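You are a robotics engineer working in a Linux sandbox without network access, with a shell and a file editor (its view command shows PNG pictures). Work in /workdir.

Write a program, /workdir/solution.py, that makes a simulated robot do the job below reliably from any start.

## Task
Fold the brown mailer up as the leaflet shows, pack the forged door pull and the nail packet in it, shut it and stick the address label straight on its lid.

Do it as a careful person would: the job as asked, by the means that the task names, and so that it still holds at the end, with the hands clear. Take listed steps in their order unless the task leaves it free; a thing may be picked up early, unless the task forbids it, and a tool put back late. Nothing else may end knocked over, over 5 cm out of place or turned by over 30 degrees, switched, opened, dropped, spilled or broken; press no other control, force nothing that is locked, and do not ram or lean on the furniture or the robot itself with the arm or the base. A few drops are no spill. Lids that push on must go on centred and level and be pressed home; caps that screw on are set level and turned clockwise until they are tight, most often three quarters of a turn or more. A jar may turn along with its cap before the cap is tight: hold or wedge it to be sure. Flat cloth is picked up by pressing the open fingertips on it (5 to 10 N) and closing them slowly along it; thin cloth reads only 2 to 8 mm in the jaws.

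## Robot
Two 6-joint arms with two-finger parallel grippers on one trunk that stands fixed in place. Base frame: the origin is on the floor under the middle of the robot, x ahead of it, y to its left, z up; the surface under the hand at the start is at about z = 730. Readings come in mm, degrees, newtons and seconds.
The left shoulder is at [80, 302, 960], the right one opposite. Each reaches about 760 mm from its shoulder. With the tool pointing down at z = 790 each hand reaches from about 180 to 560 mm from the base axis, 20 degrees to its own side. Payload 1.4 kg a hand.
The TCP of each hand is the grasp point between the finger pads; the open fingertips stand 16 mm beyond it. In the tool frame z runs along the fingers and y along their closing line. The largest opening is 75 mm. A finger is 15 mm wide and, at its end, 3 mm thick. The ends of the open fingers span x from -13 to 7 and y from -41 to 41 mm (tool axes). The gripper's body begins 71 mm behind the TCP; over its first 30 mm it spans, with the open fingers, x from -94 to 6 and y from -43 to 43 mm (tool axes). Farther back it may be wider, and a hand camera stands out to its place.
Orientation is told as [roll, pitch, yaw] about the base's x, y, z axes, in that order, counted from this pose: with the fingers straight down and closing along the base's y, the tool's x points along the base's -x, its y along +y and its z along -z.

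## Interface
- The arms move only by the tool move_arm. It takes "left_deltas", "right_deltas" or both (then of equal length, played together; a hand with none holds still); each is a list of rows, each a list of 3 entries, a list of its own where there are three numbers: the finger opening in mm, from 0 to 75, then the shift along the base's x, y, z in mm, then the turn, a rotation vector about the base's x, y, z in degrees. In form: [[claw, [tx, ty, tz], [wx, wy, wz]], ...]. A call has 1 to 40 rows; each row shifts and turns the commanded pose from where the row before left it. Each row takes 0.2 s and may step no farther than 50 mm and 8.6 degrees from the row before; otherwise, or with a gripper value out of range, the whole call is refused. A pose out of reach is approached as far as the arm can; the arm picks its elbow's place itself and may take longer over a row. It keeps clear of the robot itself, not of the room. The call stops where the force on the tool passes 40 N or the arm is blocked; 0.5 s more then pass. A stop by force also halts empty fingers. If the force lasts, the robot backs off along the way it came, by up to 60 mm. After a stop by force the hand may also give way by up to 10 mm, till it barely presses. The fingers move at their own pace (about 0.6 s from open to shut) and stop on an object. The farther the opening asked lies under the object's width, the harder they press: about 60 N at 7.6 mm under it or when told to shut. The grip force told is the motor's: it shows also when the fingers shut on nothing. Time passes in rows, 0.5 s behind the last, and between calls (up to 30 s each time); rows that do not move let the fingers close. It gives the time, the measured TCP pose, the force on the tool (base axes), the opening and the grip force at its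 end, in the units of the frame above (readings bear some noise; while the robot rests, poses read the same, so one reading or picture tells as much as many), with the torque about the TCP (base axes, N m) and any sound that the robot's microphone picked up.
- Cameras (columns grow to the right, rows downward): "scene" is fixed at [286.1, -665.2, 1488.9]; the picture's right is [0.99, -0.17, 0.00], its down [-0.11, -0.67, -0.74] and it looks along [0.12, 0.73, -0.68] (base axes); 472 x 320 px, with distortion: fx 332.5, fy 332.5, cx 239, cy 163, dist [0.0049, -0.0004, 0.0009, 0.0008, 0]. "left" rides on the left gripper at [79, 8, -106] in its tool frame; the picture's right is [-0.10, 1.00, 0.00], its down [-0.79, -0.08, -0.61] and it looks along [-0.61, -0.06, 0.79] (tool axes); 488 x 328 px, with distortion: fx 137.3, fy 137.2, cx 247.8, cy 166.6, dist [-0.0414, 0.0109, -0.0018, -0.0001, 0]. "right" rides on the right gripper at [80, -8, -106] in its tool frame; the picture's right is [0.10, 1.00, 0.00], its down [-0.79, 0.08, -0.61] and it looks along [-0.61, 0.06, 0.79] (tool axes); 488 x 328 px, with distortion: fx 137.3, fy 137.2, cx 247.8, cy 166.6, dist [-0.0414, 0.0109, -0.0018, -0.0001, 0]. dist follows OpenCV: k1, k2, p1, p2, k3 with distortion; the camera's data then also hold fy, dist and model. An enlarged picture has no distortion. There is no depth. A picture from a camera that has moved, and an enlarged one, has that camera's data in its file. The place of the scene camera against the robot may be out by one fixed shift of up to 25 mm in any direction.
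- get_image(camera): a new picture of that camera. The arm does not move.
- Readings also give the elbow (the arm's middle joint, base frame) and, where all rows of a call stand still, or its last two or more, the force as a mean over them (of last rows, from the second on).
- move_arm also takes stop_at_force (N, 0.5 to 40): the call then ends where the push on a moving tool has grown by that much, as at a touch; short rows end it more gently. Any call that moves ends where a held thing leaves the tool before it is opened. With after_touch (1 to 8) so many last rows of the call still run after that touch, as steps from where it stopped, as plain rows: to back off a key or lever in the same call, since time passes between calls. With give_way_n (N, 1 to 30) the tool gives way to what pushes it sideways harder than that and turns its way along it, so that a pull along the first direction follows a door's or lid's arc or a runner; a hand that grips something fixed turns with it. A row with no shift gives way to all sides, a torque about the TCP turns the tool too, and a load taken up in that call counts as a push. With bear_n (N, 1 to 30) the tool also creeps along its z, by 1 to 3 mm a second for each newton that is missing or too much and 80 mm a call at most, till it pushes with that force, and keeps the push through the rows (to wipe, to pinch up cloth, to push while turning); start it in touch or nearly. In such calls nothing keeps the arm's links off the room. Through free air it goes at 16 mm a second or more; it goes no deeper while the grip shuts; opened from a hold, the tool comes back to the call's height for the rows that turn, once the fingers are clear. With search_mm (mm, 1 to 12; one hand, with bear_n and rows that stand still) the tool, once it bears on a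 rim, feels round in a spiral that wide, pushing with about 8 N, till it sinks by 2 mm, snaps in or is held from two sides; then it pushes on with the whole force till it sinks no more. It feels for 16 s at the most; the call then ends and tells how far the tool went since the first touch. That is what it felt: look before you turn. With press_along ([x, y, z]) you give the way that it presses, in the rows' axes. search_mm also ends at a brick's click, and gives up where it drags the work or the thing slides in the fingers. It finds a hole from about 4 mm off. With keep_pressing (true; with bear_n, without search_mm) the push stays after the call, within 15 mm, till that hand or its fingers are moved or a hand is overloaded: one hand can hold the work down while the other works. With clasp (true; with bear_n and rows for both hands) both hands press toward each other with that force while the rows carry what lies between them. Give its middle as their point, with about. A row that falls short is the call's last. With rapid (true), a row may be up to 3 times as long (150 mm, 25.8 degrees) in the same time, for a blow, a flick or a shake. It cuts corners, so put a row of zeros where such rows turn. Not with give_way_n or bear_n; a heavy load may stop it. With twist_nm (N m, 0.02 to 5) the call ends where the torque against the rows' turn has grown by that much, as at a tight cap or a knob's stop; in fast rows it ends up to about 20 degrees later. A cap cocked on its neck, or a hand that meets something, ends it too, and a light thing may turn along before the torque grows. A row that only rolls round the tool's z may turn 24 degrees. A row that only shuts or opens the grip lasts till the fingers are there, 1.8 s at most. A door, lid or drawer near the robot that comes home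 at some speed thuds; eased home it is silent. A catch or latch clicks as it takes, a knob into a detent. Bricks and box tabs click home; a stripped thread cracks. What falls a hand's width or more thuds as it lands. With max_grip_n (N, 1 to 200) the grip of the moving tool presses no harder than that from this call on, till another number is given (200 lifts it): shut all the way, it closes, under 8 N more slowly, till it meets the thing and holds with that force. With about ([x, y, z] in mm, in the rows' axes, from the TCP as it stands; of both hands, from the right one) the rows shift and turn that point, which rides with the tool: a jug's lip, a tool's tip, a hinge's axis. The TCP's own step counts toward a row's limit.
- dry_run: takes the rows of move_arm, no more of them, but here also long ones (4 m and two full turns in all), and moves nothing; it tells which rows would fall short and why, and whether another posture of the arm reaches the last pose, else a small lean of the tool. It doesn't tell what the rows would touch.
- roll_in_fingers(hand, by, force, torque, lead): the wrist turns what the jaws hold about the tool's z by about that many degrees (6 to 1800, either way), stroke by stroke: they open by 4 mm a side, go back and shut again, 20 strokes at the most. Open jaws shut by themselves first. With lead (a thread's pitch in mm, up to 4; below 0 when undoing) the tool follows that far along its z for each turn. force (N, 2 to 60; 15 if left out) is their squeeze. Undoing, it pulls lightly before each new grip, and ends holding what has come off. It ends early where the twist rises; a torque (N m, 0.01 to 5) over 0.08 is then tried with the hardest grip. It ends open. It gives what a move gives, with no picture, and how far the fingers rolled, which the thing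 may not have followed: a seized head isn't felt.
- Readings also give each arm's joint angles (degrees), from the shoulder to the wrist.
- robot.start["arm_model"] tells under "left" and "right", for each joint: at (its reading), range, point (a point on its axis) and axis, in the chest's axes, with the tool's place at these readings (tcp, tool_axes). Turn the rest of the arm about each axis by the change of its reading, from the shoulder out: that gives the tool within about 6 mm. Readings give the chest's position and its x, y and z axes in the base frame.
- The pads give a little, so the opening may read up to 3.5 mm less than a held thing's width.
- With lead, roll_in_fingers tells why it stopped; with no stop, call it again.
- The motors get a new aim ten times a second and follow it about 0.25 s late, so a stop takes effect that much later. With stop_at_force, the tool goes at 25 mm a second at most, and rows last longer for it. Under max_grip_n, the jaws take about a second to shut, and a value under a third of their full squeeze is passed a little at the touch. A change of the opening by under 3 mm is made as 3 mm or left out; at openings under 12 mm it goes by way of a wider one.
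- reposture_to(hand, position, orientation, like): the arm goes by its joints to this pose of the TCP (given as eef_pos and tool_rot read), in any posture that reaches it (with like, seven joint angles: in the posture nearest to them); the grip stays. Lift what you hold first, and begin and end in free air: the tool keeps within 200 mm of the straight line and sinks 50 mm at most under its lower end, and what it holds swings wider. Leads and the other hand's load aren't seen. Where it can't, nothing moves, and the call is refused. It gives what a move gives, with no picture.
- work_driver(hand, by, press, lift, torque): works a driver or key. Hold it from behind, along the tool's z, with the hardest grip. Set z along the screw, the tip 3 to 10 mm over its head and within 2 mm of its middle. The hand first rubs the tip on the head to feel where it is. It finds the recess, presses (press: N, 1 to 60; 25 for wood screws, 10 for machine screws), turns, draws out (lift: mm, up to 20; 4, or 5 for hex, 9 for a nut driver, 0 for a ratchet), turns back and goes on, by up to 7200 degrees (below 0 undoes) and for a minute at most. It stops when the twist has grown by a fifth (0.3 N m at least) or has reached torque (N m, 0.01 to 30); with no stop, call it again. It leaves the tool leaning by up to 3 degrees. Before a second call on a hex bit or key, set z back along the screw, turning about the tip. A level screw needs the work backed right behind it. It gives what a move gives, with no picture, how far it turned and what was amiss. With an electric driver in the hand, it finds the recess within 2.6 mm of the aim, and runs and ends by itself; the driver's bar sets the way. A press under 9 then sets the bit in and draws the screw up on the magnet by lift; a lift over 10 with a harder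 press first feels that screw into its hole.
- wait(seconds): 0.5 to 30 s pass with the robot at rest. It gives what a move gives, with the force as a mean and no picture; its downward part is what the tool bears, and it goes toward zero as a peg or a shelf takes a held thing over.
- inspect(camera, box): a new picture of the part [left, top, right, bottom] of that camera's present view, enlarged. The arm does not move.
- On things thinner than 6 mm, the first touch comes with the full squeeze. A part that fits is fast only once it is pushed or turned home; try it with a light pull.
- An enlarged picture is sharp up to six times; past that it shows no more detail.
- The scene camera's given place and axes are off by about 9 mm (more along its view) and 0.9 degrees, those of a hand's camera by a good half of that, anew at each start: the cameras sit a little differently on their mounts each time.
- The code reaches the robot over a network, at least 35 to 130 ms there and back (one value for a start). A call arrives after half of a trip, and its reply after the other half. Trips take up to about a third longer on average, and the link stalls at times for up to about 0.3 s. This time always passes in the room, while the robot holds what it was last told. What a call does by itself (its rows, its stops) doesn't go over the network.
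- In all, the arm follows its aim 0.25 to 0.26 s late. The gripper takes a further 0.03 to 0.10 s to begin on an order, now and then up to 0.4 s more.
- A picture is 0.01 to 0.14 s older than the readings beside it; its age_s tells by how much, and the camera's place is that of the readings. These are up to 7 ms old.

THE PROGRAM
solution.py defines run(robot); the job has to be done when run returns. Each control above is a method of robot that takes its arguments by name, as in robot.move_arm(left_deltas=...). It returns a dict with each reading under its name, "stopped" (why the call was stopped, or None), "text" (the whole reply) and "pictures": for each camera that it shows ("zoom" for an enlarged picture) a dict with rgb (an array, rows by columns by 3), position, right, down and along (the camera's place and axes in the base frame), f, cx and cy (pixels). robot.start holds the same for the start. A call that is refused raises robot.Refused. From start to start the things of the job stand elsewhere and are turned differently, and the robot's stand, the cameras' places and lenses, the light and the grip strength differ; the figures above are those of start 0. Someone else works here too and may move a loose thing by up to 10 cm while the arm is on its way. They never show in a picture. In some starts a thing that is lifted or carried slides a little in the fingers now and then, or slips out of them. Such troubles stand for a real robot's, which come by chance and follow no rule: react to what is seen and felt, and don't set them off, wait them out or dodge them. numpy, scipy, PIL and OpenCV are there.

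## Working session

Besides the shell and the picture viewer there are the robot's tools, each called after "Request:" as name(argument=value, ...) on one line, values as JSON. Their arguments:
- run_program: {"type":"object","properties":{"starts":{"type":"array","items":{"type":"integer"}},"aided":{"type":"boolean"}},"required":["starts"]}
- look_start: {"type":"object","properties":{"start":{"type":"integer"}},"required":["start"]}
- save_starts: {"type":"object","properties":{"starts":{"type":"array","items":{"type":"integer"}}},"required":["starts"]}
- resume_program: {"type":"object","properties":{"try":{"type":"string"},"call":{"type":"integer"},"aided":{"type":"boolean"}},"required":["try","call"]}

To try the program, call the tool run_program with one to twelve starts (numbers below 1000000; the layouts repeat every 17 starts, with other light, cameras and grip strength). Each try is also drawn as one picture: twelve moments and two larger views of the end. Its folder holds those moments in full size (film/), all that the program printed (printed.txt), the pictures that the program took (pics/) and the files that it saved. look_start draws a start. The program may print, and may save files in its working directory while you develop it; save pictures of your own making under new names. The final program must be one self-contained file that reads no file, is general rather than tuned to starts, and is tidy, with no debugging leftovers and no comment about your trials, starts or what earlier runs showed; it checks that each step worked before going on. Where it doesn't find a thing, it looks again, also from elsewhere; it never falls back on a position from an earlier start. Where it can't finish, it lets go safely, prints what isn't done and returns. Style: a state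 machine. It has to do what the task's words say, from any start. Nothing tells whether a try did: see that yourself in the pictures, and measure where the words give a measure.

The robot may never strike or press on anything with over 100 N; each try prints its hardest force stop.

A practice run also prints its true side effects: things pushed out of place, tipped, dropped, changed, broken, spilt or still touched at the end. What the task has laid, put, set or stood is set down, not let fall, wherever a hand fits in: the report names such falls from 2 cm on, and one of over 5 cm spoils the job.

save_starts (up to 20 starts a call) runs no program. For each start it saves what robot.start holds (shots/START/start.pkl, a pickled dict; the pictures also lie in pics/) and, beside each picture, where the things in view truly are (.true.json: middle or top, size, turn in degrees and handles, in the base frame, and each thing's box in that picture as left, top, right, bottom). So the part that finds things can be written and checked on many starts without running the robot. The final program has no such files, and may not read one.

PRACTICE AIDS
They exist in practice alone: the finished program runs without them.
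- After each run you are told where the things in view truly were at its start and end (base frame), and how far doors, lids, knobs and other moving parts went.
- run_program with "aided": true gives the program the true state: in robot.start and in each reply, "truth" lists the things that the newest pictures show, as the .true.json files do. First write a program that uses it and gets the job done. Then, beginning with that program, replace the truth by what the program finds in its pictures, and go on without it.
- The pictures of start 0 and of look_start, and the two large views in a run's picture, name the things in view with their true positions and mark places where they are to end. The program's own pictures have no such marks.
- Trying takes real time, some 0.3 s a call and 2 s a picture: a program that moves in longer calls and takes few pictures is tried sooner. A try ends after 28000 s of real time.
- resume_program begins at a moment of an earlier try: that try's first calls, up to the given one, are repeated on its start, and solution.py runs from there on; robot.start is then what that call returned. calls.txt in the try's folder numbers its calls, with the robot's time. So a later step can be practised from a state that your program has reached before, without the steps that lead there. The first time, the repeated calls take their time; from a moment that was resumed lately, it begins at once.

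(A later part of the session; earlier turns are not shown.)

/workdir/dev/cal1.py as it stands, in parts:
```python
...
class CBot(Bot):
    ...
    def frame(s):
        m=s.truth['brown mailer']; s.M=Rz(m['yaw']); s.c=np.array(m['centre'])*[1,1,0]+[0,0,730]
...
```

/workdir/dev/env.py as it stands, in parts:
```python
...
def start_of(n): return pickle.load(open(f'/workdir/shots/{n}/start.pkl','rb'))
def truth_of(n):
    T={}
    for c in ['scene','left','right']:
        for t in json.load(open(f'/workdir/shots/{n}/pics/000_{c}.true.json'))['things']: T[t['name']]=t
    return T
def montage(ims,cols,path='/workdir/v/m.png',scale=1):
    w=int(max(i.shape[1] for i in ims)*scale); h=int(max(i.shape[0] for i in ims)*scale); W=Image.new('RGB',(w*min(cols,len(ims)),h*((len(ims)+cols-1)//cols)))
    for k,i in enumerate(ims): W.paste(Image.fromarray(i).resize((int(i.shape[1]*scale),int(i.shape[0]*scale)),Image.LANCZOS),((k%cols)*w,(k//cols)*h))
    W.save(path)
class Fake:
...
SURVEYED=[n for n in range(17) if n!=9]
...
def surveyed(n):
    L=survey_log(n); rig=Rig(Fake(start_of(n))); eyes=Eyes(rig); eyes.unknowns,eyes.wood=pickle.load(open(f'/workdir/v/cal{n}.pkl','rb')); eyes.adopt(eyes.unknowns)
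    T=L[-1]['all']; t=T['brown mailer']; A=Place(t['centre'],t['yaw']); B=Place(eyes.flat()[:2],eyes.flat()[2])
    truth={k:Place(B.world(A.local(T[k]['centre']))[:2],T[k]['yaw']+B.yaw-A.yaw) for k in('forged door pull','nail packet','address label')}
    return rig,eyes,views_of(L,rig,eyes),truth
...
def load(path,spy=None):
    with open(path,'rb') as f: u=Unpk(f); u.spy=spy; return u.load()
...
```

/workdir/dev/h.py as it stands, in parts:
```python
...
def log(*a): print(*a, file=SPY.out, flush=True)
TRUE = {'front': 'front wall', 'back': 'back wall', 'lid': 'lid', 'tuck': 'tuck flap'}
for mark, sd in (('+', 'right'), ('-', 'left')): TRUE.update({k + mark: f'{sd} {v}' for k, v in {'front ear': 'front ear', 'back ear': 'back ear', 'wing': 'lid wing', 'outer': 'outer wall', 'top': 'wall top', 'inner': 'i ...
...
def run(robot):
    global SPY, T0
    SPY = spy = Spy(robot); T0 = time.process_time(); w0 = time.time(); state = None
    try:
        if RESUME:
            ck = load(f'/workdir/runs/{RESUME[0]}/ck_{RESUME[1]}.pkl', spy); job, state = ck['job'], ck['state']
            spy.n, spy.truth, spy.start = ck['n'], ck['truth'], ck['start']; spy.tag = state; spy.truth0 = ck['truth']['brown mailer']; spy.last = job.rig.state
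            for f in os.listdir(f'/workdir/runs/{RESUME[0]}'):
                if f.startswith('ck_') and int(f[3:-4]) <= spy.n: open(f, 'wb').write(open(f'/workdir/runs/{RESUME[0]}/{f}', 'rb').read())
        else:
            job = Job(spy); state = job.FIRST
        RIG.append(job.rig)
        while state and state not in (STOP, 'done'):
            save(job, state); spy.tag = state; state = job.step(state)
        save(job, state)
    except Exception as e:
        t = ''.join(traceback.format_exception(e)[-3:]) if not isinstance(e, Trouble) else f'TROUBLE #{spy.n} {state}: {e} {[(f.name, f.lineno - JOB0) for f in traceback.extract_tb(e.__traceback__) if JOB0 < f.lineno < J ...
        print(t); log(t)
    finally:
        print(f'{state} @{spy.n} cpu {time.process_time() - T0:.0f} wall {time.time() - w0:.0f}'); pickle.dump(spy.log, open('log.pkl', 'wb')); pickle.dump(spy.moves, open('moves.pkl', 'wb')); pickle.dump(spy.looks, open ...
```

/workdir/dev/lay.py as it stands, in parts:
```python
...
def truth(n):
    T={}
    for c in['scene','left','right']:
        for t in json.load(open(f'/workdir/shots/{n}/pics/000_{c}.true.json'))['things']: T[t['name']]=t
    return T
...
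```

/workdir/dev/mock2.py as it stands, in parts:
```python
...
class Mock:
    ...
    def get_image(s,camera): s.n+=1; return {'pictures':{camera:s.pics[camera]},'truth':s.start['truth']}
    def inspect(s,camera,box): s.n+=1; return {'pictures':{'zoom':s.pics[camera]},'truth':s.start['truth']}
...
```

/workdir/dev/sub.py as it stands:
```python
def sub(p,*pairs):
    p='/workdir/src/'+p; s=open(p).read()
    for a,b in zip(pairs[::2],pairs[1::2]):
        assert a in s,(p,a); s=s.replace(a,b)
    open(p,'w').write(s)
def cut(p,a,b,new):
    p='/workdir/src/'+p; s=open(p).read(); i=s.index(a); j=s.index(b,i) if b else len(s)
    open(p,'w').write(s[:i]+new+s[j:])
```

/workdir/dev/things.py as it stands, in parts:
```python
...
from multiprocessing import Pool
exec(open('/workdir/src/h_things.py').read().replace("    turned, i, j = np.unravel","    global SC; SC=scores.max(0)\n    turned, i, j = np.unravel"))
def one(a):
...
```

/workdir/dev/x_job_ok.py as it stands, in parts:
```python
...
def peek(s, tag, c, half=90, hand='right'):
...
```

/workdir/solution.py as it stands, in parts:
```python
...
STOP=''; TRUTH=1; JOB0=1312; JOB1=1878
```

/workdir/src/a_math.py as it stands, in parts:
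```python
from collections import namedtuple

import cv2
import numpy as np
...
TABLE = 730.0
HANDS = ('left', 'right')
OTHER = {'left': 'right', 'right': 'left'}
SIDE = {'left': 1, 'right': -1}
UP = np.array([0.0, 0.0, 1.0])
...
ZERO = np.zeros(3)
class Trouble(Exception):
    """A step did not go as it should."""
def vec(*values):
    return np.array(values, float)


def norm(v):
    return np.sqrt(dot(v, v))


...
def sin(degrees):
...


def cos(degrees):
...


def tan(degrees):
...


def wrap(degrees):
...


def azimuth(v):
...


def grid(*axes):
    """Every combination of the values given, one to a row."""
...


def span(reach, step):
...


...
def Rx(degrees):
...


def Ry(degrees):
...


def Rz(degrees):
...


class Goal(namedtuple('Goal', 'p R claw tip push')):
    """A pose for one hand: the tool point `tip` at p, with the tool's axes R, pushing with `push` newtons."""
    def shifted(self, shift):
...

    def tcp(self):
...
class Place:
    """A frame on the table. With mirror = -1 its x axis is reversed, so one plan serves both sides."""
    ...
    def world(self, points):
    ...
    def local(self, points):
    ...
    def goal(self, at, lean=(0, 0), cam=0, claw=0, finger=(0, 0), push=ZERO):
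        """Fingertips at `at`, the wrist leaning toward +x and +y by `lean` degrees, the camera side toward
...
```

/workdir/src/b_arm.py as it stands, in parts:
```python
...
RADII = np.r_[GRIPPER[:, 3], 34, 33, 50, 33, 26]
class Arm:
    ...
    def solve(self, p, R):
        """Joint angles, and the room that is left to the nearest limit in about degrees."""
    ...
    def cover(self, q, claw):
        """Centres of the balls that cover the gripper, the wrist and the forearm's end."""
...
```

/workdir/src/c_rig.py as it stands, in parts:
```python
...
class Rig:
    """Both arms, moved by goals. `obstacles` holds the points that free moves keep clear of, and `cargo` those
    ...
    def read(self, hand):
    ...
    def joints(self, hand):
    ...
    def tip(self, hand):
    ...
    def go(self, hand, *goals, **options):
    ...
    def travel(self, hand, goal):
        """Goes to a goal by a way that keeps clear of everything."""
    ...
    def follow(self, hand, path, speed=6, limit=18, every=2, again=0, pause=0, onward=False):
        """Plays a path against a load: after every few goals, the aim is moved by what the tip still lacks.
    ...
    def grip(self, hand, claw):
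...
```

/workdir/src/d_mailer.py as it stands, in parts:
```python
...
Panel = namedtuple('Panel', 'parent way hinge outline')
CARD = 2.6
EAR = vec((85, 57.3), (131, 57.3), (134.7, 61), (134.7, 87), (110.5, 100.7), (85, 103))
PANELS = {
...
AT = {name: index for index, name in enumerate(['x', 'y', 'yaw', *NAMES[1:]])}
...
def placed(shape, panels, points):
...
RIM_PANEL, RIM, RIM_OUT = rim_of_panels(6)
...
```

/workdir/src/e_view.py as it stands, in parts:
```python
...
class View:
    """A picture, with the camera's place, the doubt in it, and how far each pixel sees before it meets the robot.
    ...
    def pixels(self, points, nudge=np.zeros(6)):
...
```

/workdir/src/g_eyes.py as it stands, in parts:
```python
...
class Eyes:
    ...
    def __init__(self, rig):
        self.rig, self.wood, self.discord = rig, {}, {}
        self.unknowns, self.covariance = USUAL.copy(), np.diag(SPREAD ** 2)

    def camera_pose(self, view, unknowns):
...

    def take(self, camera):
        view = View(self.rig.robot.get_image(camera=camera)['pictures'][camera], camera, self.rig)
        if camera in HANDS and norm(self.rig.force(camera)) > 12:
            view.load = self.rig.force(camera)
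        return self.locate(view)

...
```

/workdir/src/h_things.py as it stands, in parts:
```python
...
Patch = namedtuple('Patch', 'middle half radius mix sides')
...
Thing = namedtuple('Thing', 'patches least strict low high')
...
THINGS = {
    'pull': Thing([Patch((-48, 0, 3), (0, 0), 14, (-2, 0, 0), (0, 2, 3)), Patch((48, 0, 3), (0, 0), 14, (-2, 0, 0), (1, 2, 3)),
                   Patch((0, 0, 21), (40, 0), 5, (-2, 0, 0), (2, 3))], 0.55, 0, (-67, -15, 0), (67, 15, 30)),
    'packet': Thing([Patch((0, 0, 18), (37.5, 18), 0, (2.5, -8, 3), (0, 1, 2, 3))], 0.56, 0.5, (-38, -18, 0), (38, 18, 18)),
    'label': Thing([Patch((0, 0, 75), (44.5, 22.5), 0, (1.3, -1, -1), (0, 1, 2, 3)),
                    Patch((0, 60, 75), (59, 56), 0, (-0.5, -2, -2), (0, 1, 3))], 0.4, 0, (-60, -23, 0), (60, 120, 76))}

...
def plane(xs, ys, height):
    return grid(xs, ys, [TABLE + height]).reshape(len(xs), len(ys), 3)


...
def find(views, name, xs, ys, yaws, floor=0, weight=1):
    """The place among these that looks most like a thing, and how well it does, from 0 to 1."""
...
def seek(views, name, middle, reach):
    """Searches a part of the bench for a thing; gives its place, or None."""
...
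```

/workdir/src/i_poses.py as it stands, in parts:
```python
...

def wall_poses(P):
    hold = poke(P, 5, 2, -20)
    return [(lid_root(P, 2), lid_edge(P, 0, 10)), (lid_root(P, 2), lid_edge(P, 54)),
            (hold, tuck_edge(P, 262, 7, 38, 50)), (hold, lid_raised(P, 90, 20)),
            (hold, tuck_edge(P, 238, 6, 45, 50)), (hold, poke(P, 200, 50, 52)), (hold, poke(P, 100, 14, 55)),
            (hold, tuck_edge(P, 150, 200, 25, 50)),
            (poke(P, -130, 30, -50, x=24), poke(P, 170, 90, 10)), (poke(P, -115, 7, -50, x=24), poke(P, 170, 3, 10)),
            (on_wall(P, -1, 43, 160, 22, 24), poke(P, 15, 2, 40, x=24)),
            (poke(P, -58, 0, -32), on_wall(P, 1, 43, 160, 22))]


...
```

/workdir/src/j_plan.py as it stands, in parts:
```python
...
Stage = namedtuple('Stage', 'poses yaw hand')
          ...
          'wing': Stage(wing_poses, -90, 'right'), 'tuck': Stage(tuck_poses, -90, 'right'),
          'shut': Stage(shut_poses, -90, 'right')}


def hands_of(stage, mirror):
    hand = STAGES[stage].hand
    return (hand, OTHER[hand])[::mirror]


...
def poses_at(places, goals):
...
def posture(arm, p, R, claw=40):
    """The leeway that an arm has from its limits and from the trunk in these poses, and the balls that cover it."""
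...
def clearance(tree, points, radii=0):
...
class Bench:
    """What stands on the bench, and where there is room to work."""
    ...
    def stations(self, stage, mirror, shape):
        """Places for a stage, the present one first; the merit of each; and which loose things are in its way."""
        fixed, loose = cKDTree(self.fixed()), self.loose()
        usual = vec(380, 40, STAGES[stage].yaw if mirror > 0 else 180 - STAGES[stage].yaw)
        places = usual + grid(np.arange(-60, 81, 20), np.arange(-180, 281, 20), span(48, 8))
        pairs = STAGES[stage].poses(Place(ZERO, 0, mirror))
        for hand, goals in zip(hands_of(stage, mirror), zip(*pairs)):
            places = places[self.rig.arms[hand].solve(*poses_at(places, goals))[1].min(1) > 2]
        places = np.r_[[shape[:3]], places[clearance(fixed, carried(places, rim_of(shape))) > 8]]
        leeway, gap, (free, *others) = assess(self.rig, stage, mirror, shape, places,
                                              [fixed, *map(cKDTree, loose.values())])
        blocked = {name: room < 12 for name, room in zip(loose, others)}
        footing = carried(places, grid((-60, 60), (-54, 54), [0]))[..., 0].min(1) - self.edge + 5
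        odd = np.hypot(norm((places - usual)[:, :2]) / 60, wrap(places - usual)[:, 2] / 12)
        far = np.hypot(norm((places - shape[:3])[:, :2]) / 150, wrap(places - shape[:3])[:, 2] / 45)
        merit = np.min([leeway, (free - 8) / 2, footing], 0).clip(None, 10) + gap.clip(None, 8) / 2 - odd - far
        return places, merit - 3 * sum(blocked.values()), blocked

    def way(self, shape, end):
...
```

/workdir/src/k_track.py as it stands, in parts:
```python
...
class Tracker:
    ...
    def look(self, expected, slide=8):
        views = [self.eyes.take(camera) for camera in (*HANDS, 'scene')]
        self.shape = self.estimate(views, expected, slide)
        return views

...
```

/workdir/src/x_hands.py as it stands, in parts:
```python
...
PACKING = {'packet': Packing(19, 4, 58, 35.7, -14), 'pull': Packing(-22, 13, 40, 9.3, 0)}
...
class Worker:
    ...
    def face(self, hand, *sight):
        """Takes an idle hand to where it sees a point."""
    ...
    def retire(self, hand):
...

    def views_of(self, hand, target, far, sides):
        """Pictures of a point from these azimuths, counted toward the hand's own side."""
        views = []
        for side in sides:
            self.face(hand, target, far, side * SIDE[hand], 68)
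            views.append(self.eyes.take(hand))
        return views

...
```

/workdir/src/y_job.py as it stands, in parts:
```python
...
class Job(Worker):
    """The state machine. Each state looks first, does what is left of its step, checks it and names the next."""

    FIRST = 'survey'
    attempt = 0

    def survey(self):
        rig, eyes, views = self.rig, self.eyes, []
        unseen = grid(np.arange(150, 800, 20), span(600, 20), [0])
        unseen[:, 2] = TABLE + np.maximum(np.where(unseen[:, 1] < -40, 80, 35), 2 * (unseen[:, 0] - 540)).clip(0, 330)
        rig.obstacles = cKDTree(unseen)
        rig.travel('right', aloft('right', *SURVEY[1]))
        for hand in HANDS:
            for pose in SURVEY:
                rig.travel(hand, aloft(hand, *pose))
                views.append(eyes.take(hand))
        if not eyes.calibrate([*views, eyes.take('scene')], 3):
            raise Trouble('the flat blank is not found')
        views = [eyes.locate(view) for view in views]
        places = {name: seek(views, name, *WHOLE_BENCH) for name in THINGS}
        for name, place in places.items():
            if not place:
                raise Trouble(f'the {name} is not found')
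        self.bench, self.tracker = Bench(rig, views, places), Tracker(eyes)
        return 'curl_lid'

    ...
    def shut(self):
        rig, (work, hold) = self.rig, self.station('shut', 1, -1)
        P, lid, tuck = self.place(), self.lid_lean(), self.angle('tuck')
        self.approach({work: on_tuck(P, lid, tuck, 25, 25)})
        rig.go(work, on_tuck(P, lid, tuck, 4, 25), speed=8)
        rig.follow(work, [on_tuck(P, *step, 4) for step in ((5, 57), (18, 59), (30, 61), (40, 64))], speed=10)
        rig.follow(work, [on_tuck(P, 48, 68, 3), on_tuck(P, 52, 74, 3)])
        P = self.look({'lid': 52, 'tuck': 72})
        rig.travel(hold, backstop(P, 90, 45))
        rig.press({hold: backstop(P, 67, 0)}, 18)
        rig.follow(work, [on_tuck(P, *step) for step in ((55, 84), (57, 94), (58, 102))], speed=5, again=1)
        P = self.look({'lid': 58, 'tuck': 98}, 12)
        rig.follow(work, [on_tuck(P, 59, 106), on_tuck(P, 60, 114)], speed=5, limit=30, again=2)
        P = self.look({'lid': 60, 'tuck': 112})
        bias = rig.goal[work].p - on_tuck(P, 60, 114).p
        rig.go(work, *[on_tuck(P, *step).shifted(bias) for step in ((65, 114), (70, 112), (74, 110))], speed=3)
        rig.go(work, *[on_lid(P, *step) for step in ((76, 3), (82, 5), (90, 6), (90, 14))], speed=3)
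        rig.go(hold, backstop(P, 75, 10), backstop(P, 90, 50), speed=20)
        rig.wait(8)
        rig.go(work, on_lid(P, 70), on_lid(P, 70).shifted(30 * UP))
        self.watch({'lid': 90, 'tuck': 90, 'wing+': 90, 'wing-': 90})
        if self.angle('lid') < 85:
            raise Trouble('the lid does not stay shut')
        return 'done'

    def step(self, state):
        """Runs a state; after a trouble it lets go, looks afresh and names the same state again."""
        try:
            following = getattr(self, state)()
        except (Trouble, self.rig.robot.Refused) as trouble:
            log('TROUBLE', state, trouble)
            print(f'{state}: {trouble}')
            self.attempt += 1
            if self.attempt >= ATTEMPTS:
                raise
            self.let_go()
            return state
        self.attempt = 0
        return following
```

```bash
cd /workdir && cp -r src /tmp/src_before_label && python3 - <<'E'
exec(open('/workdir/dev/sub.py').read())
# ---- zoom
sub('a_math.py',"from collections import namedtuple\n","from collections import namedtuple\nfrom copy import copy\n")
sub('g_eyes.py',"self.rig, self.wood, self.discord = rig, {}, {}","self.rig, self.wood, self.discord, self.lenses = rig, {}, {}, {}")
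sub('g_eyes.py',"""    def take(self, camera):
        view = View(self.rig.robot.get_image(camera=camera)['pictures'][camera], camera, self.rig)
""","""    def window(self, camera, points):
        \"\"\"The part of a camera's present view that holds these points, or None if that is nearly all of it.\"\"\"
        view = copy(self.lenses[camera])
        if camera in HANDS:
            view.joints = self.rig.joints(camera)
        view.position, view.axes = self.camera_pose(view, self.unknowns)
        size = vec(*view.light.shape[::-1])
        at = view.pixels(points).clip(0, size)
        part = max(1 / 6, 1.15 * (np.ptp(at, axis=0) / size).max() + 0.03)
        corner = ((at.min(0) + at.max(0) - part * size) / 2).clip(0, size - part * size)
        return [int(value) for value in (*corner, *(corner + part * size))] if part < 0.85 else None

    def take(self, camera, points=None):
        \"\"\"A new view, enlarged on the points if any are given.\"\"\"
        box = None if points is None else self.window(camera, points)
        if box:
            view = View(self.rig.robot.inspect(camera=camera, box=box)['pictures']['zoom'], camera, self.rig)
        else:
            view = View(self.rig.robot.get_image(camera=camera)['pictures'][camera], camera, self.rig)
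            self.lenses.setdefault(camera, view)
""")
sub('k_track.py',"""        views = [self.eyes.take(camera) for camera in (*HANDS, 'scene')]
""","""        guess = self.shape.copy()
        guess[[AT[name] for name in expected]] = list(expected.values())
        points = placed(np.stack([self.shape, guess]), RIM_PANEL, RIM).reshape(-1, 3)
        views = [self.eyes.take(camera, points) for camera in (*HANDS, 'scene')]
""")
# ---- label poses
sub('i_poses.py',"def wall_poses(P):",'''def label_pinch(L, pinch, y, z, claw=0):
    """Fingers above and below the corner of the label that overhangs its feeder."""
    R = L.axes @ Rz(pinch.turn) @ Rx(-90 - pinch.slope) @ Rz(180) * [1, L.mirror, 1]
    return Goal(L.world((32, y, z)), R, claw, vec(1, 0, 16), ZERO)


def label_lay(P, pinch, height, claw=0, back=0, out=0):
    """The held label over the shut lid, its free end lowest."""
    R = P.axes @ Ry(-25) @ Rx(-10 * cos(pinch.turn)) @ Rz(pinch.turn) @ Rx(-90) @ Rz(180) * [1, P.mirror, 1]
    return Goal(P.world((28 + back, -11, LID + height)) - out * R[:, 2], R, claw, vec(1, 0, 16), ZERO)


def dab(P, x, height, push=0):
    return P.goal((x, 1, LID + height), lean=(-30, 0), cam=180, claw=24, push=(0, 0, -push))


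def wall_poses(P):''')
sub('d_mailer.py',"CARD = 2.6\n","CARD, LID = 2.6, 53\n")
sub('j_plan.py',"""def hands_of(""",'''# A way to take the label: the hand, the fingers' turn toward the label's long side, and their slope.
Pinch = namedtuple('Pinch', 'hand turn slope')


def hands_of(''')
sub('j_plan.py',"""          'shut': Stage(shut_poses, -90, 'right')}


# A way""","""          'shut': Stage(shut_poses, -90, 'right')}
# A way""")
sub('j_plan.py',"""        return places, merit - 3 * sum(blocked.values()), blocked
""",'''        if stage == 'shut':
            merit += np.max(list(self.labelling(places).values()), 0) - 10
        return places, merit - 3 * sum(blocked.values()), blocked

    def labelling(self, places):
        """How well each way of taking the label suits, with the shut box at each of these places."""
        label, fixed, merits = self.places['label'], cKDTree(self.fixed()), {}
        feeder = cKDTree(np.r_[self.furniture, label.world(grid(span(60, 6), np.arange(2, 120, 6), np.arange(0, 76, 6)))])
        for hand, arm in self.rig.arms.items():
            L, P = Place(label.xy, label.yaw, -SIDE[hand]), Place(ZERO, 0, -SIDE[hand])
            dabs = [dab(P, -38, 15), dab(P, 38, 2)]
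            helper = posture(self.rig.arms[OTHER[hand]], *poses_at(places, dabs), 24)[0].min(1)
            for angle in range(25, 101, 15):
                for pinch in (Pinch(hand, angle, slope) for slope in (28, 35, 42, 50, 58)):
                    goals = [label_pinch(L, pinch, *step) for step in ((-56, 110), (-42, 73), (-12, 73), (-24, 105))]
                    leeway, balls = posture(arm, *poses_at(ZERO[None], goals), 34)
                    reach = min(leeway.min(), clearance(feeder, balls[..., 10:, :], RADII[10:]).min() + 10)
                    if reach > 6 or pinch.slope == 58:
                        break
                lays = [label_lay(P, pinch, 70, back=20), label_lay(P, pinch, 6), label_lay(P, pinch, 10, out=45)]
                leeway, balls = posture(arm, *poses_at(places, lays), 10)
                room = np.minimum(np.minimum(leeway, clearance(fixed, balls, RADII)).min(1), helper)
                merits[pinch] = room.clip(None, min(reach, 10)) - (pinch.slope - 28) / 8 - abs(angle - 70) / 15
        return merits
''')
# ---- finding things at a height
sub('h_things.py',"    return grid(xs, ys, [TABLE + height]).reshape(len(xs), len(ys), 3)","    return grid(xs, ys, [TABLE]).reshape(len(xs), len(ys), 3) + np.multiply.outer(height, UP)")
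sub('h_things.py',"(-60, -23, 0), (60, 120, 76))}","""(-60, -23, 0), (60, 120, 76)),
    'held label': Thing([Patch((0, 0, 0), (37.3, 22.5), 0, (0.5, -3, -2), (0, 1, 2, 3))], 0.3, 0, None, None),
    'stuck label': Thing([Patch((0, 0, 0), (44.5, 22.5), 0, (0.5, -3, -2), (0, 1, 2, 3))], 0.5, 0, None, None)}""")
sub('y_job.py',"for name in THINGS}","for name in (*PACKING, 'label')}")
sub('y_job.py',"""            raise Trouble('the lid does not stay shut')
        return 'done'
""",'''            raise Trouble('the lid does not stay shut')
        return 'take_label'

    def take_label(self):
        rig, merits = self.rig, self.bench.labelling(self.tracker.shape[None, :3])
        self.pinch = pinch = max(merits, key=merits.get)
        hand, last = pinch.hand, self.bench.places['label']
        log('pinch', pinch, merits[pinch])
        self.retire(OTHER[hand])
        edge = last.world(grid((-70, 70), (-40, 70), [75]))
        found = seek(self.views_of(hand, edge.mean(0), 230, (170, 130), edge), 'label', last.xy, (140, 140))
        if not found:
            raise Trouble('the label is not found on its feeder')
        L = Place(found.xy, found.yaw, -SIDE[hand])
        log('label', L.xy, L.yaw)
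        rig.travel(hand, label_pinch(L, pinch, -56, 110, 34))
        rig.go(hand, label_pinch(L, pinch, -44, 73, 34), speed=15)
        rig.follow(hand, [label_pinch(L, pinch, y, 73, 34) for y in (-38, -12)], every=1, again=1)
        peek(self, 'in', L.world((0, 0, 75)))
        rig.grip(hand, 0)
        peek(self, 'grip', L.world((0, 0, 75)))
        rig.go(hand, *[label_pinch(L, pinch, y, 75 + lift * pinch.slope) for y, lift in ((-16, 0.3), (-26, 0.6))], speed=3)
        rig.go(hand, label_pinch(L, pinch, -56, 110), speed=5)
        peek(self, 'off', L.world((0, -30, 75)))
        P = Place(ZERO, 0, L.mirror)
        held = label_lay(P, pinch, 48)
        rig.cargo[hand] = (P.world(hanging(grid(span(37, 9), span(22, 11), [0]), 48)) - held.tcp()) @ held.R
        return 'stick_label'

    def label_over(self, hand, P, name, heights):
        """Sees the label on or over the lid; `heights` gives its height at points in the box's frame."""
        view = self.eyes.take(hand, P.world(grid((-90, 90), (-56, 56), (LID, LID + 45))))
        xs, ys = (at + span(75, 1) for at in P.xy)
        floor = heights(P.local(plane(xs, ys, 0)))[..., 2]
        place, score = find([view], name, xs, ys, P.yaw + span(24, 1), floor)
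        log('seen', name, P.local(place.origin), wrap(place.yaw - P.yaw), round(score, 2))
        peek(self, 'seen', P.world((0, 0, LID)))
        if score < THINGS[name].least:
            raise Trouble('the label is not seen')
        return place

    def stick_label(self):
        rig, pinch = self.rig, self.pinch
        work, helper = pinch.hand, OTHER[pinch.hand]
        self.mirror = -SIDE[work]
        P = aim = self.place()
        rig.travel(work, label_lay(P, pinch, 70, back=20))
        rig.go(work, label_lay(P, pinch, 52), speed=8)
        self.face(helper, P.world((-15, 0, LID + 20)), 210, azimuth(-P.axes[:, 0]), 76)
        for _ in range(4):
            seen = self.label_over(helper, P, 'held label', lambda points: hanging(points, 52))
            shift, twist = P.world((0, 1, 0))[:2] - seen.xy, wrap(P.yaw - seen.yaw)
            if norm(shift) < 2 and abs(twist) < 1.5:
                break
            aim = Place(aim.xy + shift, aim.yaw + twist, self.mirror)
            rig.go(work, label_lay(aim, pinch, 52), speed=5)
        rig.go(work, *[label_lay(aim, pinch, height, back=back) for height, back in ((30, 0), (18, 3), (6, 5))], speed=3)
        rig.cargo[work] = np.zeros((0, 3))
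        peek(self, 'down', P.world((0, 0, LID)))
        rig.travel(helper, dab(P, -28, 40))
        self.rub(helper, P, (-28, -4))
        rig.go(work, label_lay(aim, pinch, 10, 10, 5), speed=2)
        rig.go(work, *[label_lay(aim, pinch, 10, 10, 5, out) for out in (15, 45)], speed=3)
        rig.go(work, label_lay(aim, pinch, 45, 10, 5, 60), speed=15)
        peek(self, 'out', P.world((0, 0, LID)))
        return 'smooth_label'

    def rub(self, hand, P, xs):
        """Presses on the lid at one x after another, and stays down at the last."""
        for x in xs:
            here = P.local(self.rig.tip(hand))[0]
            self.rig.go(hand, dab(P, here, 13), dab(P, x, 13), speed=8)
            self.rig.go(hand, dab(P, x, 3), dab(P, x, 2, 8), speed=4)

    def smooth_label(self):
        rig, helper, P = self.rig, OTHER[self.pinch.hand], self.place()
        self.rub(helper, P, (12, 26, 38, -16, -38))
        rig.go(helper, dab(P, -38, 45), speed=12)
        self.retire(self.pinch.hand)
        self.face(helper, P.world((0, 0, LID)), 230, azimuth(-P.axes[:, 0]), 70)
        seen = self.label_over(helper, P, 'stuck label', lambda points: 0 * points + LID)
        if norm(seen.xy - P.xy) > 12 or abs(wrap(seen.yaw - P.yaw)) > 6:
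            print('the label is not stuck straight in the middle of the lid')
        return 'done'
''')
sub('y_job.py',"    attempt = 0\n","    attempt, pinch = 0, None\n")
sub('i_poses.py',"def dab(P,",'''def hanging(points, height):
    """Points in the box's frame, raised onto the label as it hangs from fingers at this height over the lid."""
    return points * [1, 1, 0] + np.multiply.outer(LID + height - (28 - points[..., 0]) * tan(32), UP)


def dab(P,''')
sub('x_hands.py',"def views_of(self, hand, target, far, sides):","def views_of(self, hand, target, far, sides, points=None):","views.append(self.eyes.take(hand))","views.append(self.eyes.take(hand, points))")
sub('../dev/h.py',"TRUE = {",'''def peek(job, tag, at):
    job.eyes.take('scene', at + grid((-70, 70), (-70, 70), (-20, 40))); t = SPY.truth['address label']; b = SPY.truth['brown mailer']; B = Place(b['centre'], b['yaw'])
    log(f'#{SPY.n}', tag, t['centre'], t['yaw'], 'box', B.local(t['centre']), round(wrap(t['yaw'] - b['yaw'])), 'tilt', t['tilt'], np.array(t['foot_top_z']) - 730)
TRUE = {''',"            for f in os.listdir","""            if not hasattr(job.eyes, 'lenses'): job.eyes.lenses = {}; [job.eyes.take(c) for c in (*HANDS, 'scene')]
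            state = os.environ.get('X') or GOTO or state
            for f in os.listdir""")
sub('../b',"STOP='$STOP';","GOTO='$GOTO'; STOP='$STOP';")
E
sed -i "s/os.environ.get('X') or GOTO/GOTO/" dev/h.py; GOTO=take_label TRUTH=1 ./b 077_start0 704; cat dev/mock.py | head -30
```

```text
"""kinematic dry run of src on surveyed layouts: python3 dev/mock.py START..."""
exec(open('/workdir/dev/env.py').read())
import traceback, inspect as I
from multiprocessing import Pool
def log(*a): pass
class Refused(Exception): pass
def where(): return '/'.join(f'{f.name}:{f.lineno}' for f in [f for f in traceback.extract_stack() if '/src/x' in f.filename or '/src/y' in f.filename][-2:])
class Mock:
    Refused=Refused
    def __init__(s,n):
        s.start=start_of(n); s.A={h:Arm(s.start,h) for h in HANDS}; s.n=0; s.bad={}
        s.P={h:(np.array(s.start[h+'_eef_pos']),Rotation.from_euler('xyz',s.start[h+'_tool_rot'],degrees=True).as_matrix()@DOWN) for h in s.A}
        s.r={k:v for k,v in s.start.items() if k!='arm_model'}; s.r['pictures']={}
    def move_arm(s,**k):
        s.r=dict(s.r); s.n+=1; H=[h for h in s.A if k.get(h+'_deltas')]; n=len(k[H[0]+'_deltas']); assert 1<=n<=40; w0=where()
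        fr=[f.frame for f in I.stack(0) if f.function=='transfer']; wd=PACKING[fr[0].f_locals['name']].width if fr else 2
        for i in range(n):
            for h in H:
                c,d,w=k[h+'_deltas'][i]; assert 0<=c<=75 and np.linalg.norm(d)<=50.001 and np.linalg.norm(w)<=8.6,(c,d,w)
                s.P[h]=(s.P[h][0]+d,turn(w)@s.P[h][1]); s.r[h+'_gripper_width']=max(c,wd)
            if i%2 and i<n-1: continue
            S={h:s.A[h].solve(*s.P[h]) for h in s.A}; B={h:s.A[h].cover(S[h][0],s.r[h+'_gripper_width']) for h in s.A}
            v={'gap':apart(B['left'],B['right'])+10}
            for h in H:
                v['room '+h]=S[h][1]-1; v['body '+h]=(B[h][:,0]-RADII+1000*(B[h][:,2]>980)).min()-160
                a=s.job.rig.arms[h]; v['fixed '+h]=clearance(s.fixed,a.cover(a.bent(S[h][0],a.errors),s.r[h+'_gripper_width']),RADII)
            for a,b in v.items():
                if b<0 and b<s.bad.get((w0,a),0): s.bad[w0,a]=round(b)
        for h in H:
            p,R=s.P[h]; s.r[h+'_eef_pos']=p.tolist(); s.r[h+'_tool_rot']=Rotation.from_matrix(R@DOWN).as_euler('xyz',degrees=True).tolist(); s.r[h+'_wrist_force']=[0,0,-0.9*s.job.rig.goal[h].push[2]]
```

Request:
resume_program(try="077_start0", call=704, aided=true)

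```text
start 0: the program ran to its end; ended at 1362 s after 38 calls; force stops 0; side effects: none; picture: runs/078_start0/film.png
truly, at the start (base frame, mm): brown mailer middle [461.0, 122.0, 731.0], turned -144.0 degrees; forged door pull middle [532.0, 425.0, 744.0], turned -133.0 degrees; brown mailer inside top [463.0, 119.0, 733.0], turned -144.0 degrees; nail packet middle [419.0, 307.0, 739.0], turned 31.0 degrees; address label middle [386.0, -305.0, 805.0], turned -126.0 degrees; brown mailer right inner wall middle [322.0, 22.0, 731.0], turned to 0.0 degrees (shut 90.0, open 0.0); brown mailer right wall top middle [345.0, 39.0, 731.0], turned to 0.0 degrees (shut 90.0, open 0.0); brown mailer right outer wall middle [369.0, 56.0, 731.0], turned to -0.0 degrees (shut 90.0, open 0.0); brown mailer right back ear middle [419.0, -4.0, 731.0], turned to 0.0 degrees (shut 90.0, open 0.0); brown mailer front wall middle [415.0, 187.0, 731.0], turned to 0.0 degrees (shut 90.0, open 0.0); brown mailer left front ear middle [503.0, 249.0, 731.0], turned to -0.0 degrees (shut 90.0, open 0.0); brown mailer right front ear middle [327.0, 122.0, 731.0], turned to -0.0 degrees (shut 90.0, open 0.0); brown mailer right lid wing middle [477.0, -62.0, 731.0], turned to 0.0 degrees (shut 90.0, open 0.0); brown mailer left outer wall middle [553.0, 189.0, 731.0], turned to -0.0 degrees (shut 90.0, open 0.0); brown mailer left wall top middle [577.0, 206.0, 731.0], turned to 0.0 degrees (shut 90.0, open 0.0); brown mailer back wall middle [508.0, 58.0, 731.0], turned to -0.0 degrees (shut 90.0, open 0.0)
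truly, at the end (base frame, mm): brown mailer middle [386.0, 40.0, 731.0], turned -90.0 degrees; address label middle [359.0, -284.0, 730.0], turned -123.0 degrees; brown mailer right wall top middle [387.0, -45.0, 783.0], turned to 80.8 degrees (shut 90.0, open 0.0); brown mailer lid middle [387.0, 40.0, 780.0], turned to 91.4 degrees (shut 90.0, open 0.0); brown mailer right lid wing middle [387.0, -34.0, 762.0], turned to 97.4 degrees (shut 90.0, open 0.0); brown mailer right inner wall middle [387.0, -41.0, 759.0], turned to 98.3 degrees (shut 90.0, open 0.0); brown mailer right front ear middle [356.0, -45.0, 756.0], turned to 89.5 degrees (shut 90.0, open 0.0); brown mailer right outer wall middle [387.0, -48.0, 757.0], turned to 89.5 degrees (shut 90.0, open 0.0); brown mailer tuck flap middle [335.0, 40.0, 756.0], turned to 88.0 degrees (shut 90.0, open 0.0); brown mailer front wall middle [332.0, 40.0, 757.0], turned to 89.3 degrees (shut 90.0, open 0.0); brown mailer back wall middle [440.0, 41.0, 757.0], turned to 91.1 degrees (shut 90.0, open 0.0); brown mailer left wall top middle [386.0, 126.0, 783.0], turned to 81.0 degrees (shut 90.0, open 0.0); brown mailer left lid wing middle [386.0, 116.0, 762.0], turned to 95.6 degrees (shut 90.0, open 0.0); brown mailer left inner wall middle [386.0, 122.0, 759.0], turned to 98.1 degrees (shut 90.0, open 0.0); brown mailer left front ear middle [355.0, 125.0, 756.0], turned to 89.5 degrees (shut 90.0, open 0.0); brown mailer left outer wall middle [386.0, 129.0, 757.0], turned to 89.5 degrees (shut 90.0, open 0.0)
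truly, parts that move: brown mailer right inner wall turns from 90 (shut) to 0 (open) degrees: 0 at the start, 0 to 109.9 on the way, 98.3 at the end; brown mailer right wall top turns from 90 (shut) to 0 (open) degrees: 0 at the start, 0 to 99.5 on the way, 80.8 at the end; brown mailer right outer wall turns from 90 (shut) to 0 (open) degrees: -0 at the start, -0 to 90.5 on the way, 89.5 at the end; brown mailer right back ear turns from 90 (shut) to 0 (open) degrees: 0 at the start, -52.5 to 140.6 on the way, 89.5 at the end; brown mailer front wall turns from 90 (shut) to 0 (open) degrees: 0 at the start, -0.1 to 158.5 on the way, 89.3 at the end; brown mailer left front ear turns from 90 (shut) to 0 (open) degrees: -0 at the start, -71.1 to 151.7 on the way, 89.5 at the end; brown mailer right front ear turns from 90 (shut) to 0 (open) degrees: -0 at the start, -71.1 to 147.6 on the way, 89.5 at the end; brown mailer right lid wing turns from 90 (shut) to 0 (open) degrees: 0 at the start, 0 to 167.6 on the way, 97.4 at the end
stick_label: the label is not seen
stick_label: the label is not seen
stick_label: the label is not seen
TROUBLE #742 stick_label: the label is not seen [('step', 637), ('stick_label', 599), ('label_over', 587)]
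stick_label @742 cpu 14 wall 56
```

```bash
cd /workdir && grep -v "move_arm\|wait" runs/078_start0/trace.txt | head -14 | cut -c1-150; python3 - <<'E'
exec(open('/workdir/dev/env.py').read())
L=pickle.load(open('runs/078_start0/log.pkl','rb')); print([(l['n'],l['cam']) for l in L]); montage([l['pic']['rgb'] for l in L[3:9]],3,scale=.7)
E
```

```text
== take_label @707 cpu 3
pinch Pinch(hand='right', turn=70, slope=50) [7.]
label [ 381. -303.] -127.5
#718 in [386.0, -305.0, 805.0] -126.0 box [345.  -0.  75.] -36 tilt 0 [75. 76.]
#720 grip [373.0, -293.0, 751.0] -124.0 box [333. -13.  21.] -34 tilt 114 [ 0. 41.]
#723 off [359.0, -284.0, 730.0] -123.0 box [324. -27.   0.] -33 tilt 180 [0. 1.]
== stick_label @723 cpu 8
seen held label [-18. -70.   0.] 11.0 0.27
#728 seen [359.0, -284.0, 730.0] -123.0 box [324. -27.   0.] -33 tilt 180 [0. 1.]
TROUBLE stick_label the label is not seen
== stick_label @730 cpu 11
seen held label [-19. -70.   0.] 11.0 0.26
#735 seen [359.0, -284.0, 730.0] -123.0 box [324. -27.   0.] -33 tilt 180 [0. 1.]
TROUBLE stick_label the label is not seen
[(705, 'left'), (706, 'right'), (707, 'scene'), (710, 'right'), (712, 'right'), (718, 'scene'), (720, 'scene'), (723, 'scene'), (727, 'left'), (728, 'scene'), (734, 'left'), (735, 'scene'), (741, 'left'), (742, 'scene')]
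```

View /workdir/v/m.png

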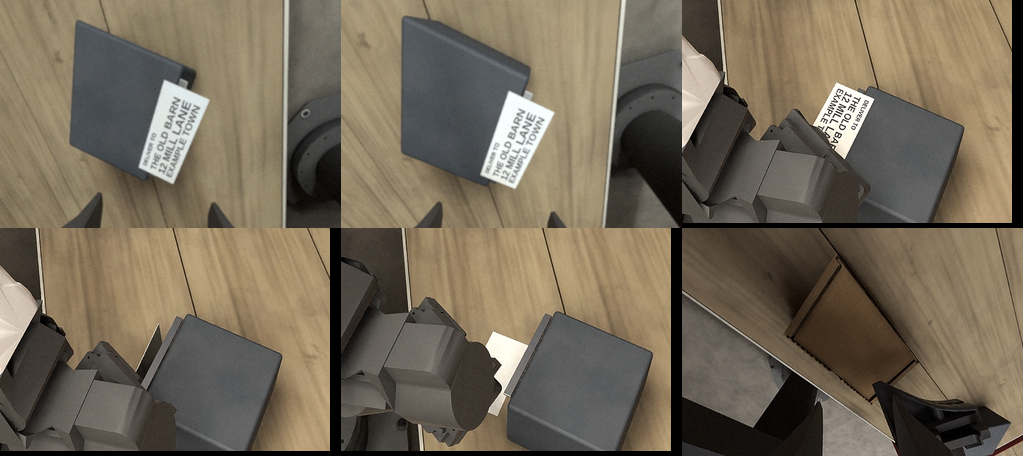

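```bash
cd /workdir && cat > /tmp/s.py <<'E'
exec(open('/workdir/dev/env.py').read())
for n in (0,1,3,7,12,15,16):
    t=truth_of(n)['address label']; rig=Rig(Fake(start_of(n))); arm=rig.arms['right']; L=Place(t['centre'],t['yaw']); print(n,end=': ')
    for d in (55,70,85,100,112):
        row=[]
        for s in (20,28,36,44):
            g=label_pinch(L,Pinch('right',d,s),-12,73); q,room=arm.solve(g.tcp(),g.R); B=arm.cover(q,24)
            row.append(f"{room:.0f}/{(B[:,0]-RADII+1000*(B[:,2]>960+RADII)).min():.0f}")
        print(d,*row,end=' | ')
    print(q.round())
print(arm.range if hasattr(arm,'range') else [k for k in vars(arm)])
E
python3 /tmp/s.py; sed -n '/def room/,/def cover/p' src/b_arm.py
```

```text
0: 55 2/111 10/127 13/145 17/166 | 70 22/159 23/173 26/187 29/204 | 85 18/189 26/194 34/201 42/209 | 100 21/205 27/209 35/213 42/219 | 112 16/225 27/227 35/229 40/232 | [-28.  37. 109.  48.  46. -19.]
1: 55 -8/286 5/286 15/287 22/288 | 70 -31/320 -15/319 -3/317 7/315 | 85 -45/338 -39/351 -20/352 -7/346 | 100 -48/355 -42/369 -37/382 -18/380 | 112 -50/344 -44/359 -39/377 -25/391 | [-11.  79.  30. 113.  71. -71.]
3: 55 -9/186 2/188 11/191 20/194 | 70 -22/218 -11/217 -1/217 9/217 | 85 -33/254 -20/252 -10/249 0/246 | 100 -45/294 -28/290 -16/285 -5/279 | 112 -50/310 -31/313 -19/312 -8/306 | [-27.  61.  67.  96.  76. -76.]
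7: 55 20/150 27/156 34/162 42/170 | 70 24/166 31/170 37/174 43/180 | 85 6/192 16/193 25/195 32/197 | 100 -7/224 3/223 12/223 20/222 | 112 -16/254 -6/252 4/249 12/245 | [-27.  48.  91.  76.  58. -53.]
12: 55 11/162 21/165 29/168 36/171 | 70 -2/192 8/192 17/193 24/193 | 85 -12/228 -2/226 7/224 15/221 | 100 -19/267 -10/264 -1/259 8/253 | 112 -23/295 -14/294 -5/288 4/280 | [-20.  51.  87.  84.  69. -68.]
15: 55 22/140 24/153 26/168 29/184 | 70 18/175 26/181 34/189 42/198 | 85 21/186 28/191 35/196 42/203 | 100 10/207 21/210 29/213 36/217 | 112 -4/230 7/231 16/232 24/233 | [-32.  45.  96.  64.  50. -35.]
16: 55 21/189 28/194 30/200 32/207 | 70 18/208 26/210 34/214 42/219 | 85 22/235 28/236 35/237 42/238 | 100 6/269 17/268 26/266 32/265 | 112 -8/299 3/297 13/293 21/289 | [ -8.  46.  93.  67.  51. -38.]
[[-148.  173.]
 [ -88.  118.]
 [   2.  175.]
 [ -88.   88.]
 [   2.  178.]
 [-118.  118.]]
    def room(self, q):
        return np.minimum(q - self.range[:, 0], self.range[:, 1] - q).min(-1)

    def cover(self, q, claw):
```

```bash
cd /workdir && python3 - <<'E'
exec(open('/workdir/dev/sub.py').read())
sub('i_poses.py',"def label_pinch(L, pinch, y, z, claw=0):","def label_pinch(L, pinch, out, z, claw=0):",
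"    return Goal(L.world((32, y, z)), R, claw, vec(1, 0, 16), ZERO)","    return Goal(L.world((32 + out * sin(pinch.turn), -12 - out * cos(pinch.turn), z)), R, claw, vec(1, 0, 16), ZERO)")
cut('j_plan.py',"            for angle in range(25, 101, 15):","                lays = [",'''            for angle in range(25, 101, 10):
                pinches = [Pinch(hand, angle, slope) for slope in range(12, 40, 5)]
                goals = [label_pinch(L, pinch, *step) for pinch in pinches for step in ((36, 95), (30, 73), (0, 73), (8, 105))]
                leeway, balls = posture(arm, *poses_at(ZERO[None], goals), 26)
                reach = np.minimum(leeway, clearance(feeder, balls[..., 10:, :], RADII[10:]) + 5).reshape(-1, 4).min(1)
                merit = reach.clip(None, 8) - np.arange(len(pinches)) ** 2 / 5 - abs(angle - 70) / 15
                pinch = pinches[merit.argmax()]
''')
sub('j_plan.py',"room.clip(None, min(reach, 10)) - (pinch.slope - 28) / 8 - abs(angle - 70) / 15","merit.max() + (room - 8).clip(None, 0)","0) - 10\n","0) - 8\n")
cut('y_job.py',"        rig.travel(hand, label_pinch(L, pinch, -56, 110, 34))","        peek(self, 'in'",'''        rig.travel(hand, label_pinch(L, pinch, 36, 95, 26))
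        rig.follow(hand, [label_pinch(L, pinch, out, 74, 26) for out in (32, 26, 0)], every=1, again=1)
''')
cut('y_job.py',"        rig.go(hand, *[label_pinch(L, pinch, y, 75","        peek(self, 'off'",'''        rig.go(hand, label_pinch(L, pinch, 4, 85), label_pinch(L, pinch, 8, 105), speed=3)
        rig.go(hand, label_pinch(L, pinch, 8, 105).shifted(40 * UP), speed=8)
''')
E
cat > /tmp/s.py <<'E'
exec(open('/workdir/dev/env.py').read())
for n in SURVEYED:
    rig,eyes,V,truth=surveyed(n); b=Bench(rig,V,{'label':truth['address label']})
    pl=vec(380,40,-90)+grid(span(60,60),span(80,80),span(24,24)); M=b.labelling(pl); k=len(pl)//2; p=max(M,key=lambda p:M[p][k]); q=max(M,key=lambda p:M[p].max())
    print(n,p.hand[0],*p[1:],f'{M[p][k]:.0f} best',q.hand[0],*q[1:],f'{M[q].max():.0f}',pl[M[q].argmax()].astype(int),end=' | ')
E
python3 /tmp/s.py; GOTO=take_label TRUTH=1 ./b 077_start0 704
```

```text
0 l 65 12 8 best l 65 12 8 [ 320  -40 -114] | 1 l 85 12 7 best l 85 12 7 [ 320  -40 -114] | 2 l 75 12 8 best l 75 12 8 [ 320  -40 -114] | 3 r 55 37 -10 best r 55 37 -6 [320 -40 -66] | 4 l 75 12 8 best l 75 12 8 [ 320  -40 -114] | 5 l 65 12 8 best l 65 12 8 [ 320  -40 -114] | 6 r 65 12 8 best r 65 12 8 [320 -40 -66] | 7 l 75 12 8 best l 75 12 8 [ 320  -40 -114] | 8 l 65 12 8 best l 65 12 8 [ 320  -40 -114] | 10 l 65 12 8 best l 65 12 8 [ 320  -40 -114] | 11 l 65 12 8 best l 65 12 8 [ 320  -40 -114] | 12 r 65 32 -1 best r 65 32 -1 [320 -40 -66] | 13 l 65 12 8 best l 65 12 8 [ 320  -40 -114] | 14 l 75 17 7 best r 65 12 8 [320 120 -66] | 15 l 65 12 8 best l 65 12 8 [ 320  -40 -114] | 16 l 75 12 8 best l 75 12 8 [ 320  -40 -114] | 
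```

Request:
resume_program(try="077_start0", call=704, aided=true)

```text
start 0: the program ran to its end; ended at 1403 s after 53 calls; force stops 0; side effects: none; picture: runs/079_start0/film.png
truly, at the start (base frame, mm): brown mailer middle [461.0, 122.0, 731.0], turned -144.0 degrees; forged door pull middle [532.0, 425.0, 744.0], turned -133.0 degrees; brown mailer inside top [463.0, 119.0, 733.0], turned -144.0 degrees; nail packet middle [419.0, 307.0, 739.0], turned 31.0 degrees; address label middle [386.0, -305.0, 805.0], turned -126.0 degrees; brown mailer right inner wall middle [322.0, 22.0, 731.0], turned to 0.0 degrees (shut 90.0, open 0.0); brown mailer right wall top middle [345.0, 39.0, 731.0], turned to 0.0 degrees (shut 90.0, open 0.0); brown mailer right outer wall middle [369.0, 56.0, 731.0], turned to -0.0 degrees (shut 90.0, open 0.0); brown mailer right back ear middle [419.0, -4.0, 731.0], turned to 0.0 degrees (shut 90.0, open 0.0); brown mailer front wall middle [415.0, 187.0, 731.0], turned to 0.0 degrees (shut 90.0, open 0.0); brown mailer left front ear middle [503.0, 249.0, 731.0], turned to -0.0 degrees (shut 90.0, open 0.0); brown mailer right front ear middle [327.0, 122.0, 731.0], turned to -0.0 degrees (shut 90.0, open 0.0); brown mailer right lid wing middle [477.0, -62.0, 731.0], turned to 0.0 degrees (shut 90.0, open 0.0); brown mailer left outer wall middle [553.0, 189.0, 731.0], turned to -0.0 degrees (shut 90.0, open 0.0); brown mailer left wall top middle [577.0, 206.0, 731.0], turned to 0.0 degrees (shut 90.0, open 0.0); brown mailer back wall middle [508.0, 58.0, 731.0], turned to -0.0 degrees (shut 90.0, open 0.0)
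truly, at the end (base frame, mm): brown mailer middle [387.0, 41.0, 731.0], turned -91.0 degrees; brown mailer inside top [391.0, 41.0, 733.0], turned -91.0 degrees; address label middle [385.0, 42.0, 782.0], turned -90.0 degrees; brown mailer lid middle [388.0, 41.0, 780.0], turned to 91.5 degrees (shut 90.0, open 0.0); brown mailer front wall middle [333.0, 42.0, 757.0], turned to 89.4 degrees (shut 90.0, open 0.0); brown mailer tuck flap middle [336.0, 41.0, 756.0], turned to 88.0 degrees (shut 90.0, open 0.0); brown mailer left wall top middle [388.0, 126.0, 783.0], turned to 81.0 degrees (shut 90.0, open 0.0); brown mailer right wall top middle [386.0, -45.0, 783.0], turned to 80.8 degrees (shut 90.0, open 0.0); brown mailer left lid wing middle [389.0, 116.0, 762.0], turned to 95.5 degrees (shut 90.0, open 0.0); brown mailer right lid wing middle [386.0, -34.0, 762.0], turned to 97.4 degrees (shut 90.0, open 0.0); brown mailer left front ear middle [358.0, 126.0, 756.0], turned to 89.5 degrees (shut 90.0, open 0.0); brown mailer left inner wall middle [388.0, 122.0, 759.0], turned to 98.1 degrees (shut 90.0, open 0.0); brown mailer right inner wall middle [386.0, -41.0, 759.0], turned to 98.2 degrees (shut 90.0, open 0.0); brown mailer back wall middle [441.0, 40.0, 757.0], turned to 91.0 degrees (shut 90.0, open 0.0); brown mailer left outer wall middle [389.0, 129.0, 757.0], turned to 89.5 degrees (shut 90.0, open 0.0); brown mailer right outer wall middle [386.0, -48.0, 757.0], turned to 89.5 degrees (shut 90.0, open 0.0)
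truly, parts that move: brown mailer right inner wall turns from 90 (shut) to 0 (open) degrees: 0 at the start, 0 to 98.3 on the way, 98.2 at the end; brown mailer right wall top turns from 90 (shut) to 0 (open) degrees: 0 at the start, 0 to 80.8 on the way, 80.8 at the end; brown mailer right outer wall turns from 90 (shut) to 0 (open) degrees: -0 at the start, -0 to 89.5 on the way, 89.5 at the end; brown mailer right back ear turns from 90 (shut) to 0 (open) degrees: 0 at the start, 0 to 0 on the way, 0 at the end; brown mailer front wall turns from 90 (shut) to 0 (open) degrees: 0 at the start, 0 to 89.4 on the way, 89.4 at the end; brown mailer left front ear turns from 90 (shut) to 0 (open) degrees: -0 at the start, -0 to 89.5 on the way, 89.5 at the end; brown mailer right front ear turns from 90 (shut) to 0 (open) degrees: -0 at the start, -0 to -0 on the way, -0 at the end; brown mailer right lid wing turns from 90 (shut) to 0 (open) degrees: 0 at the start, 0 to 97.4 on the way, 97.4 at the end
done @757 cpu 15 wall 103
```

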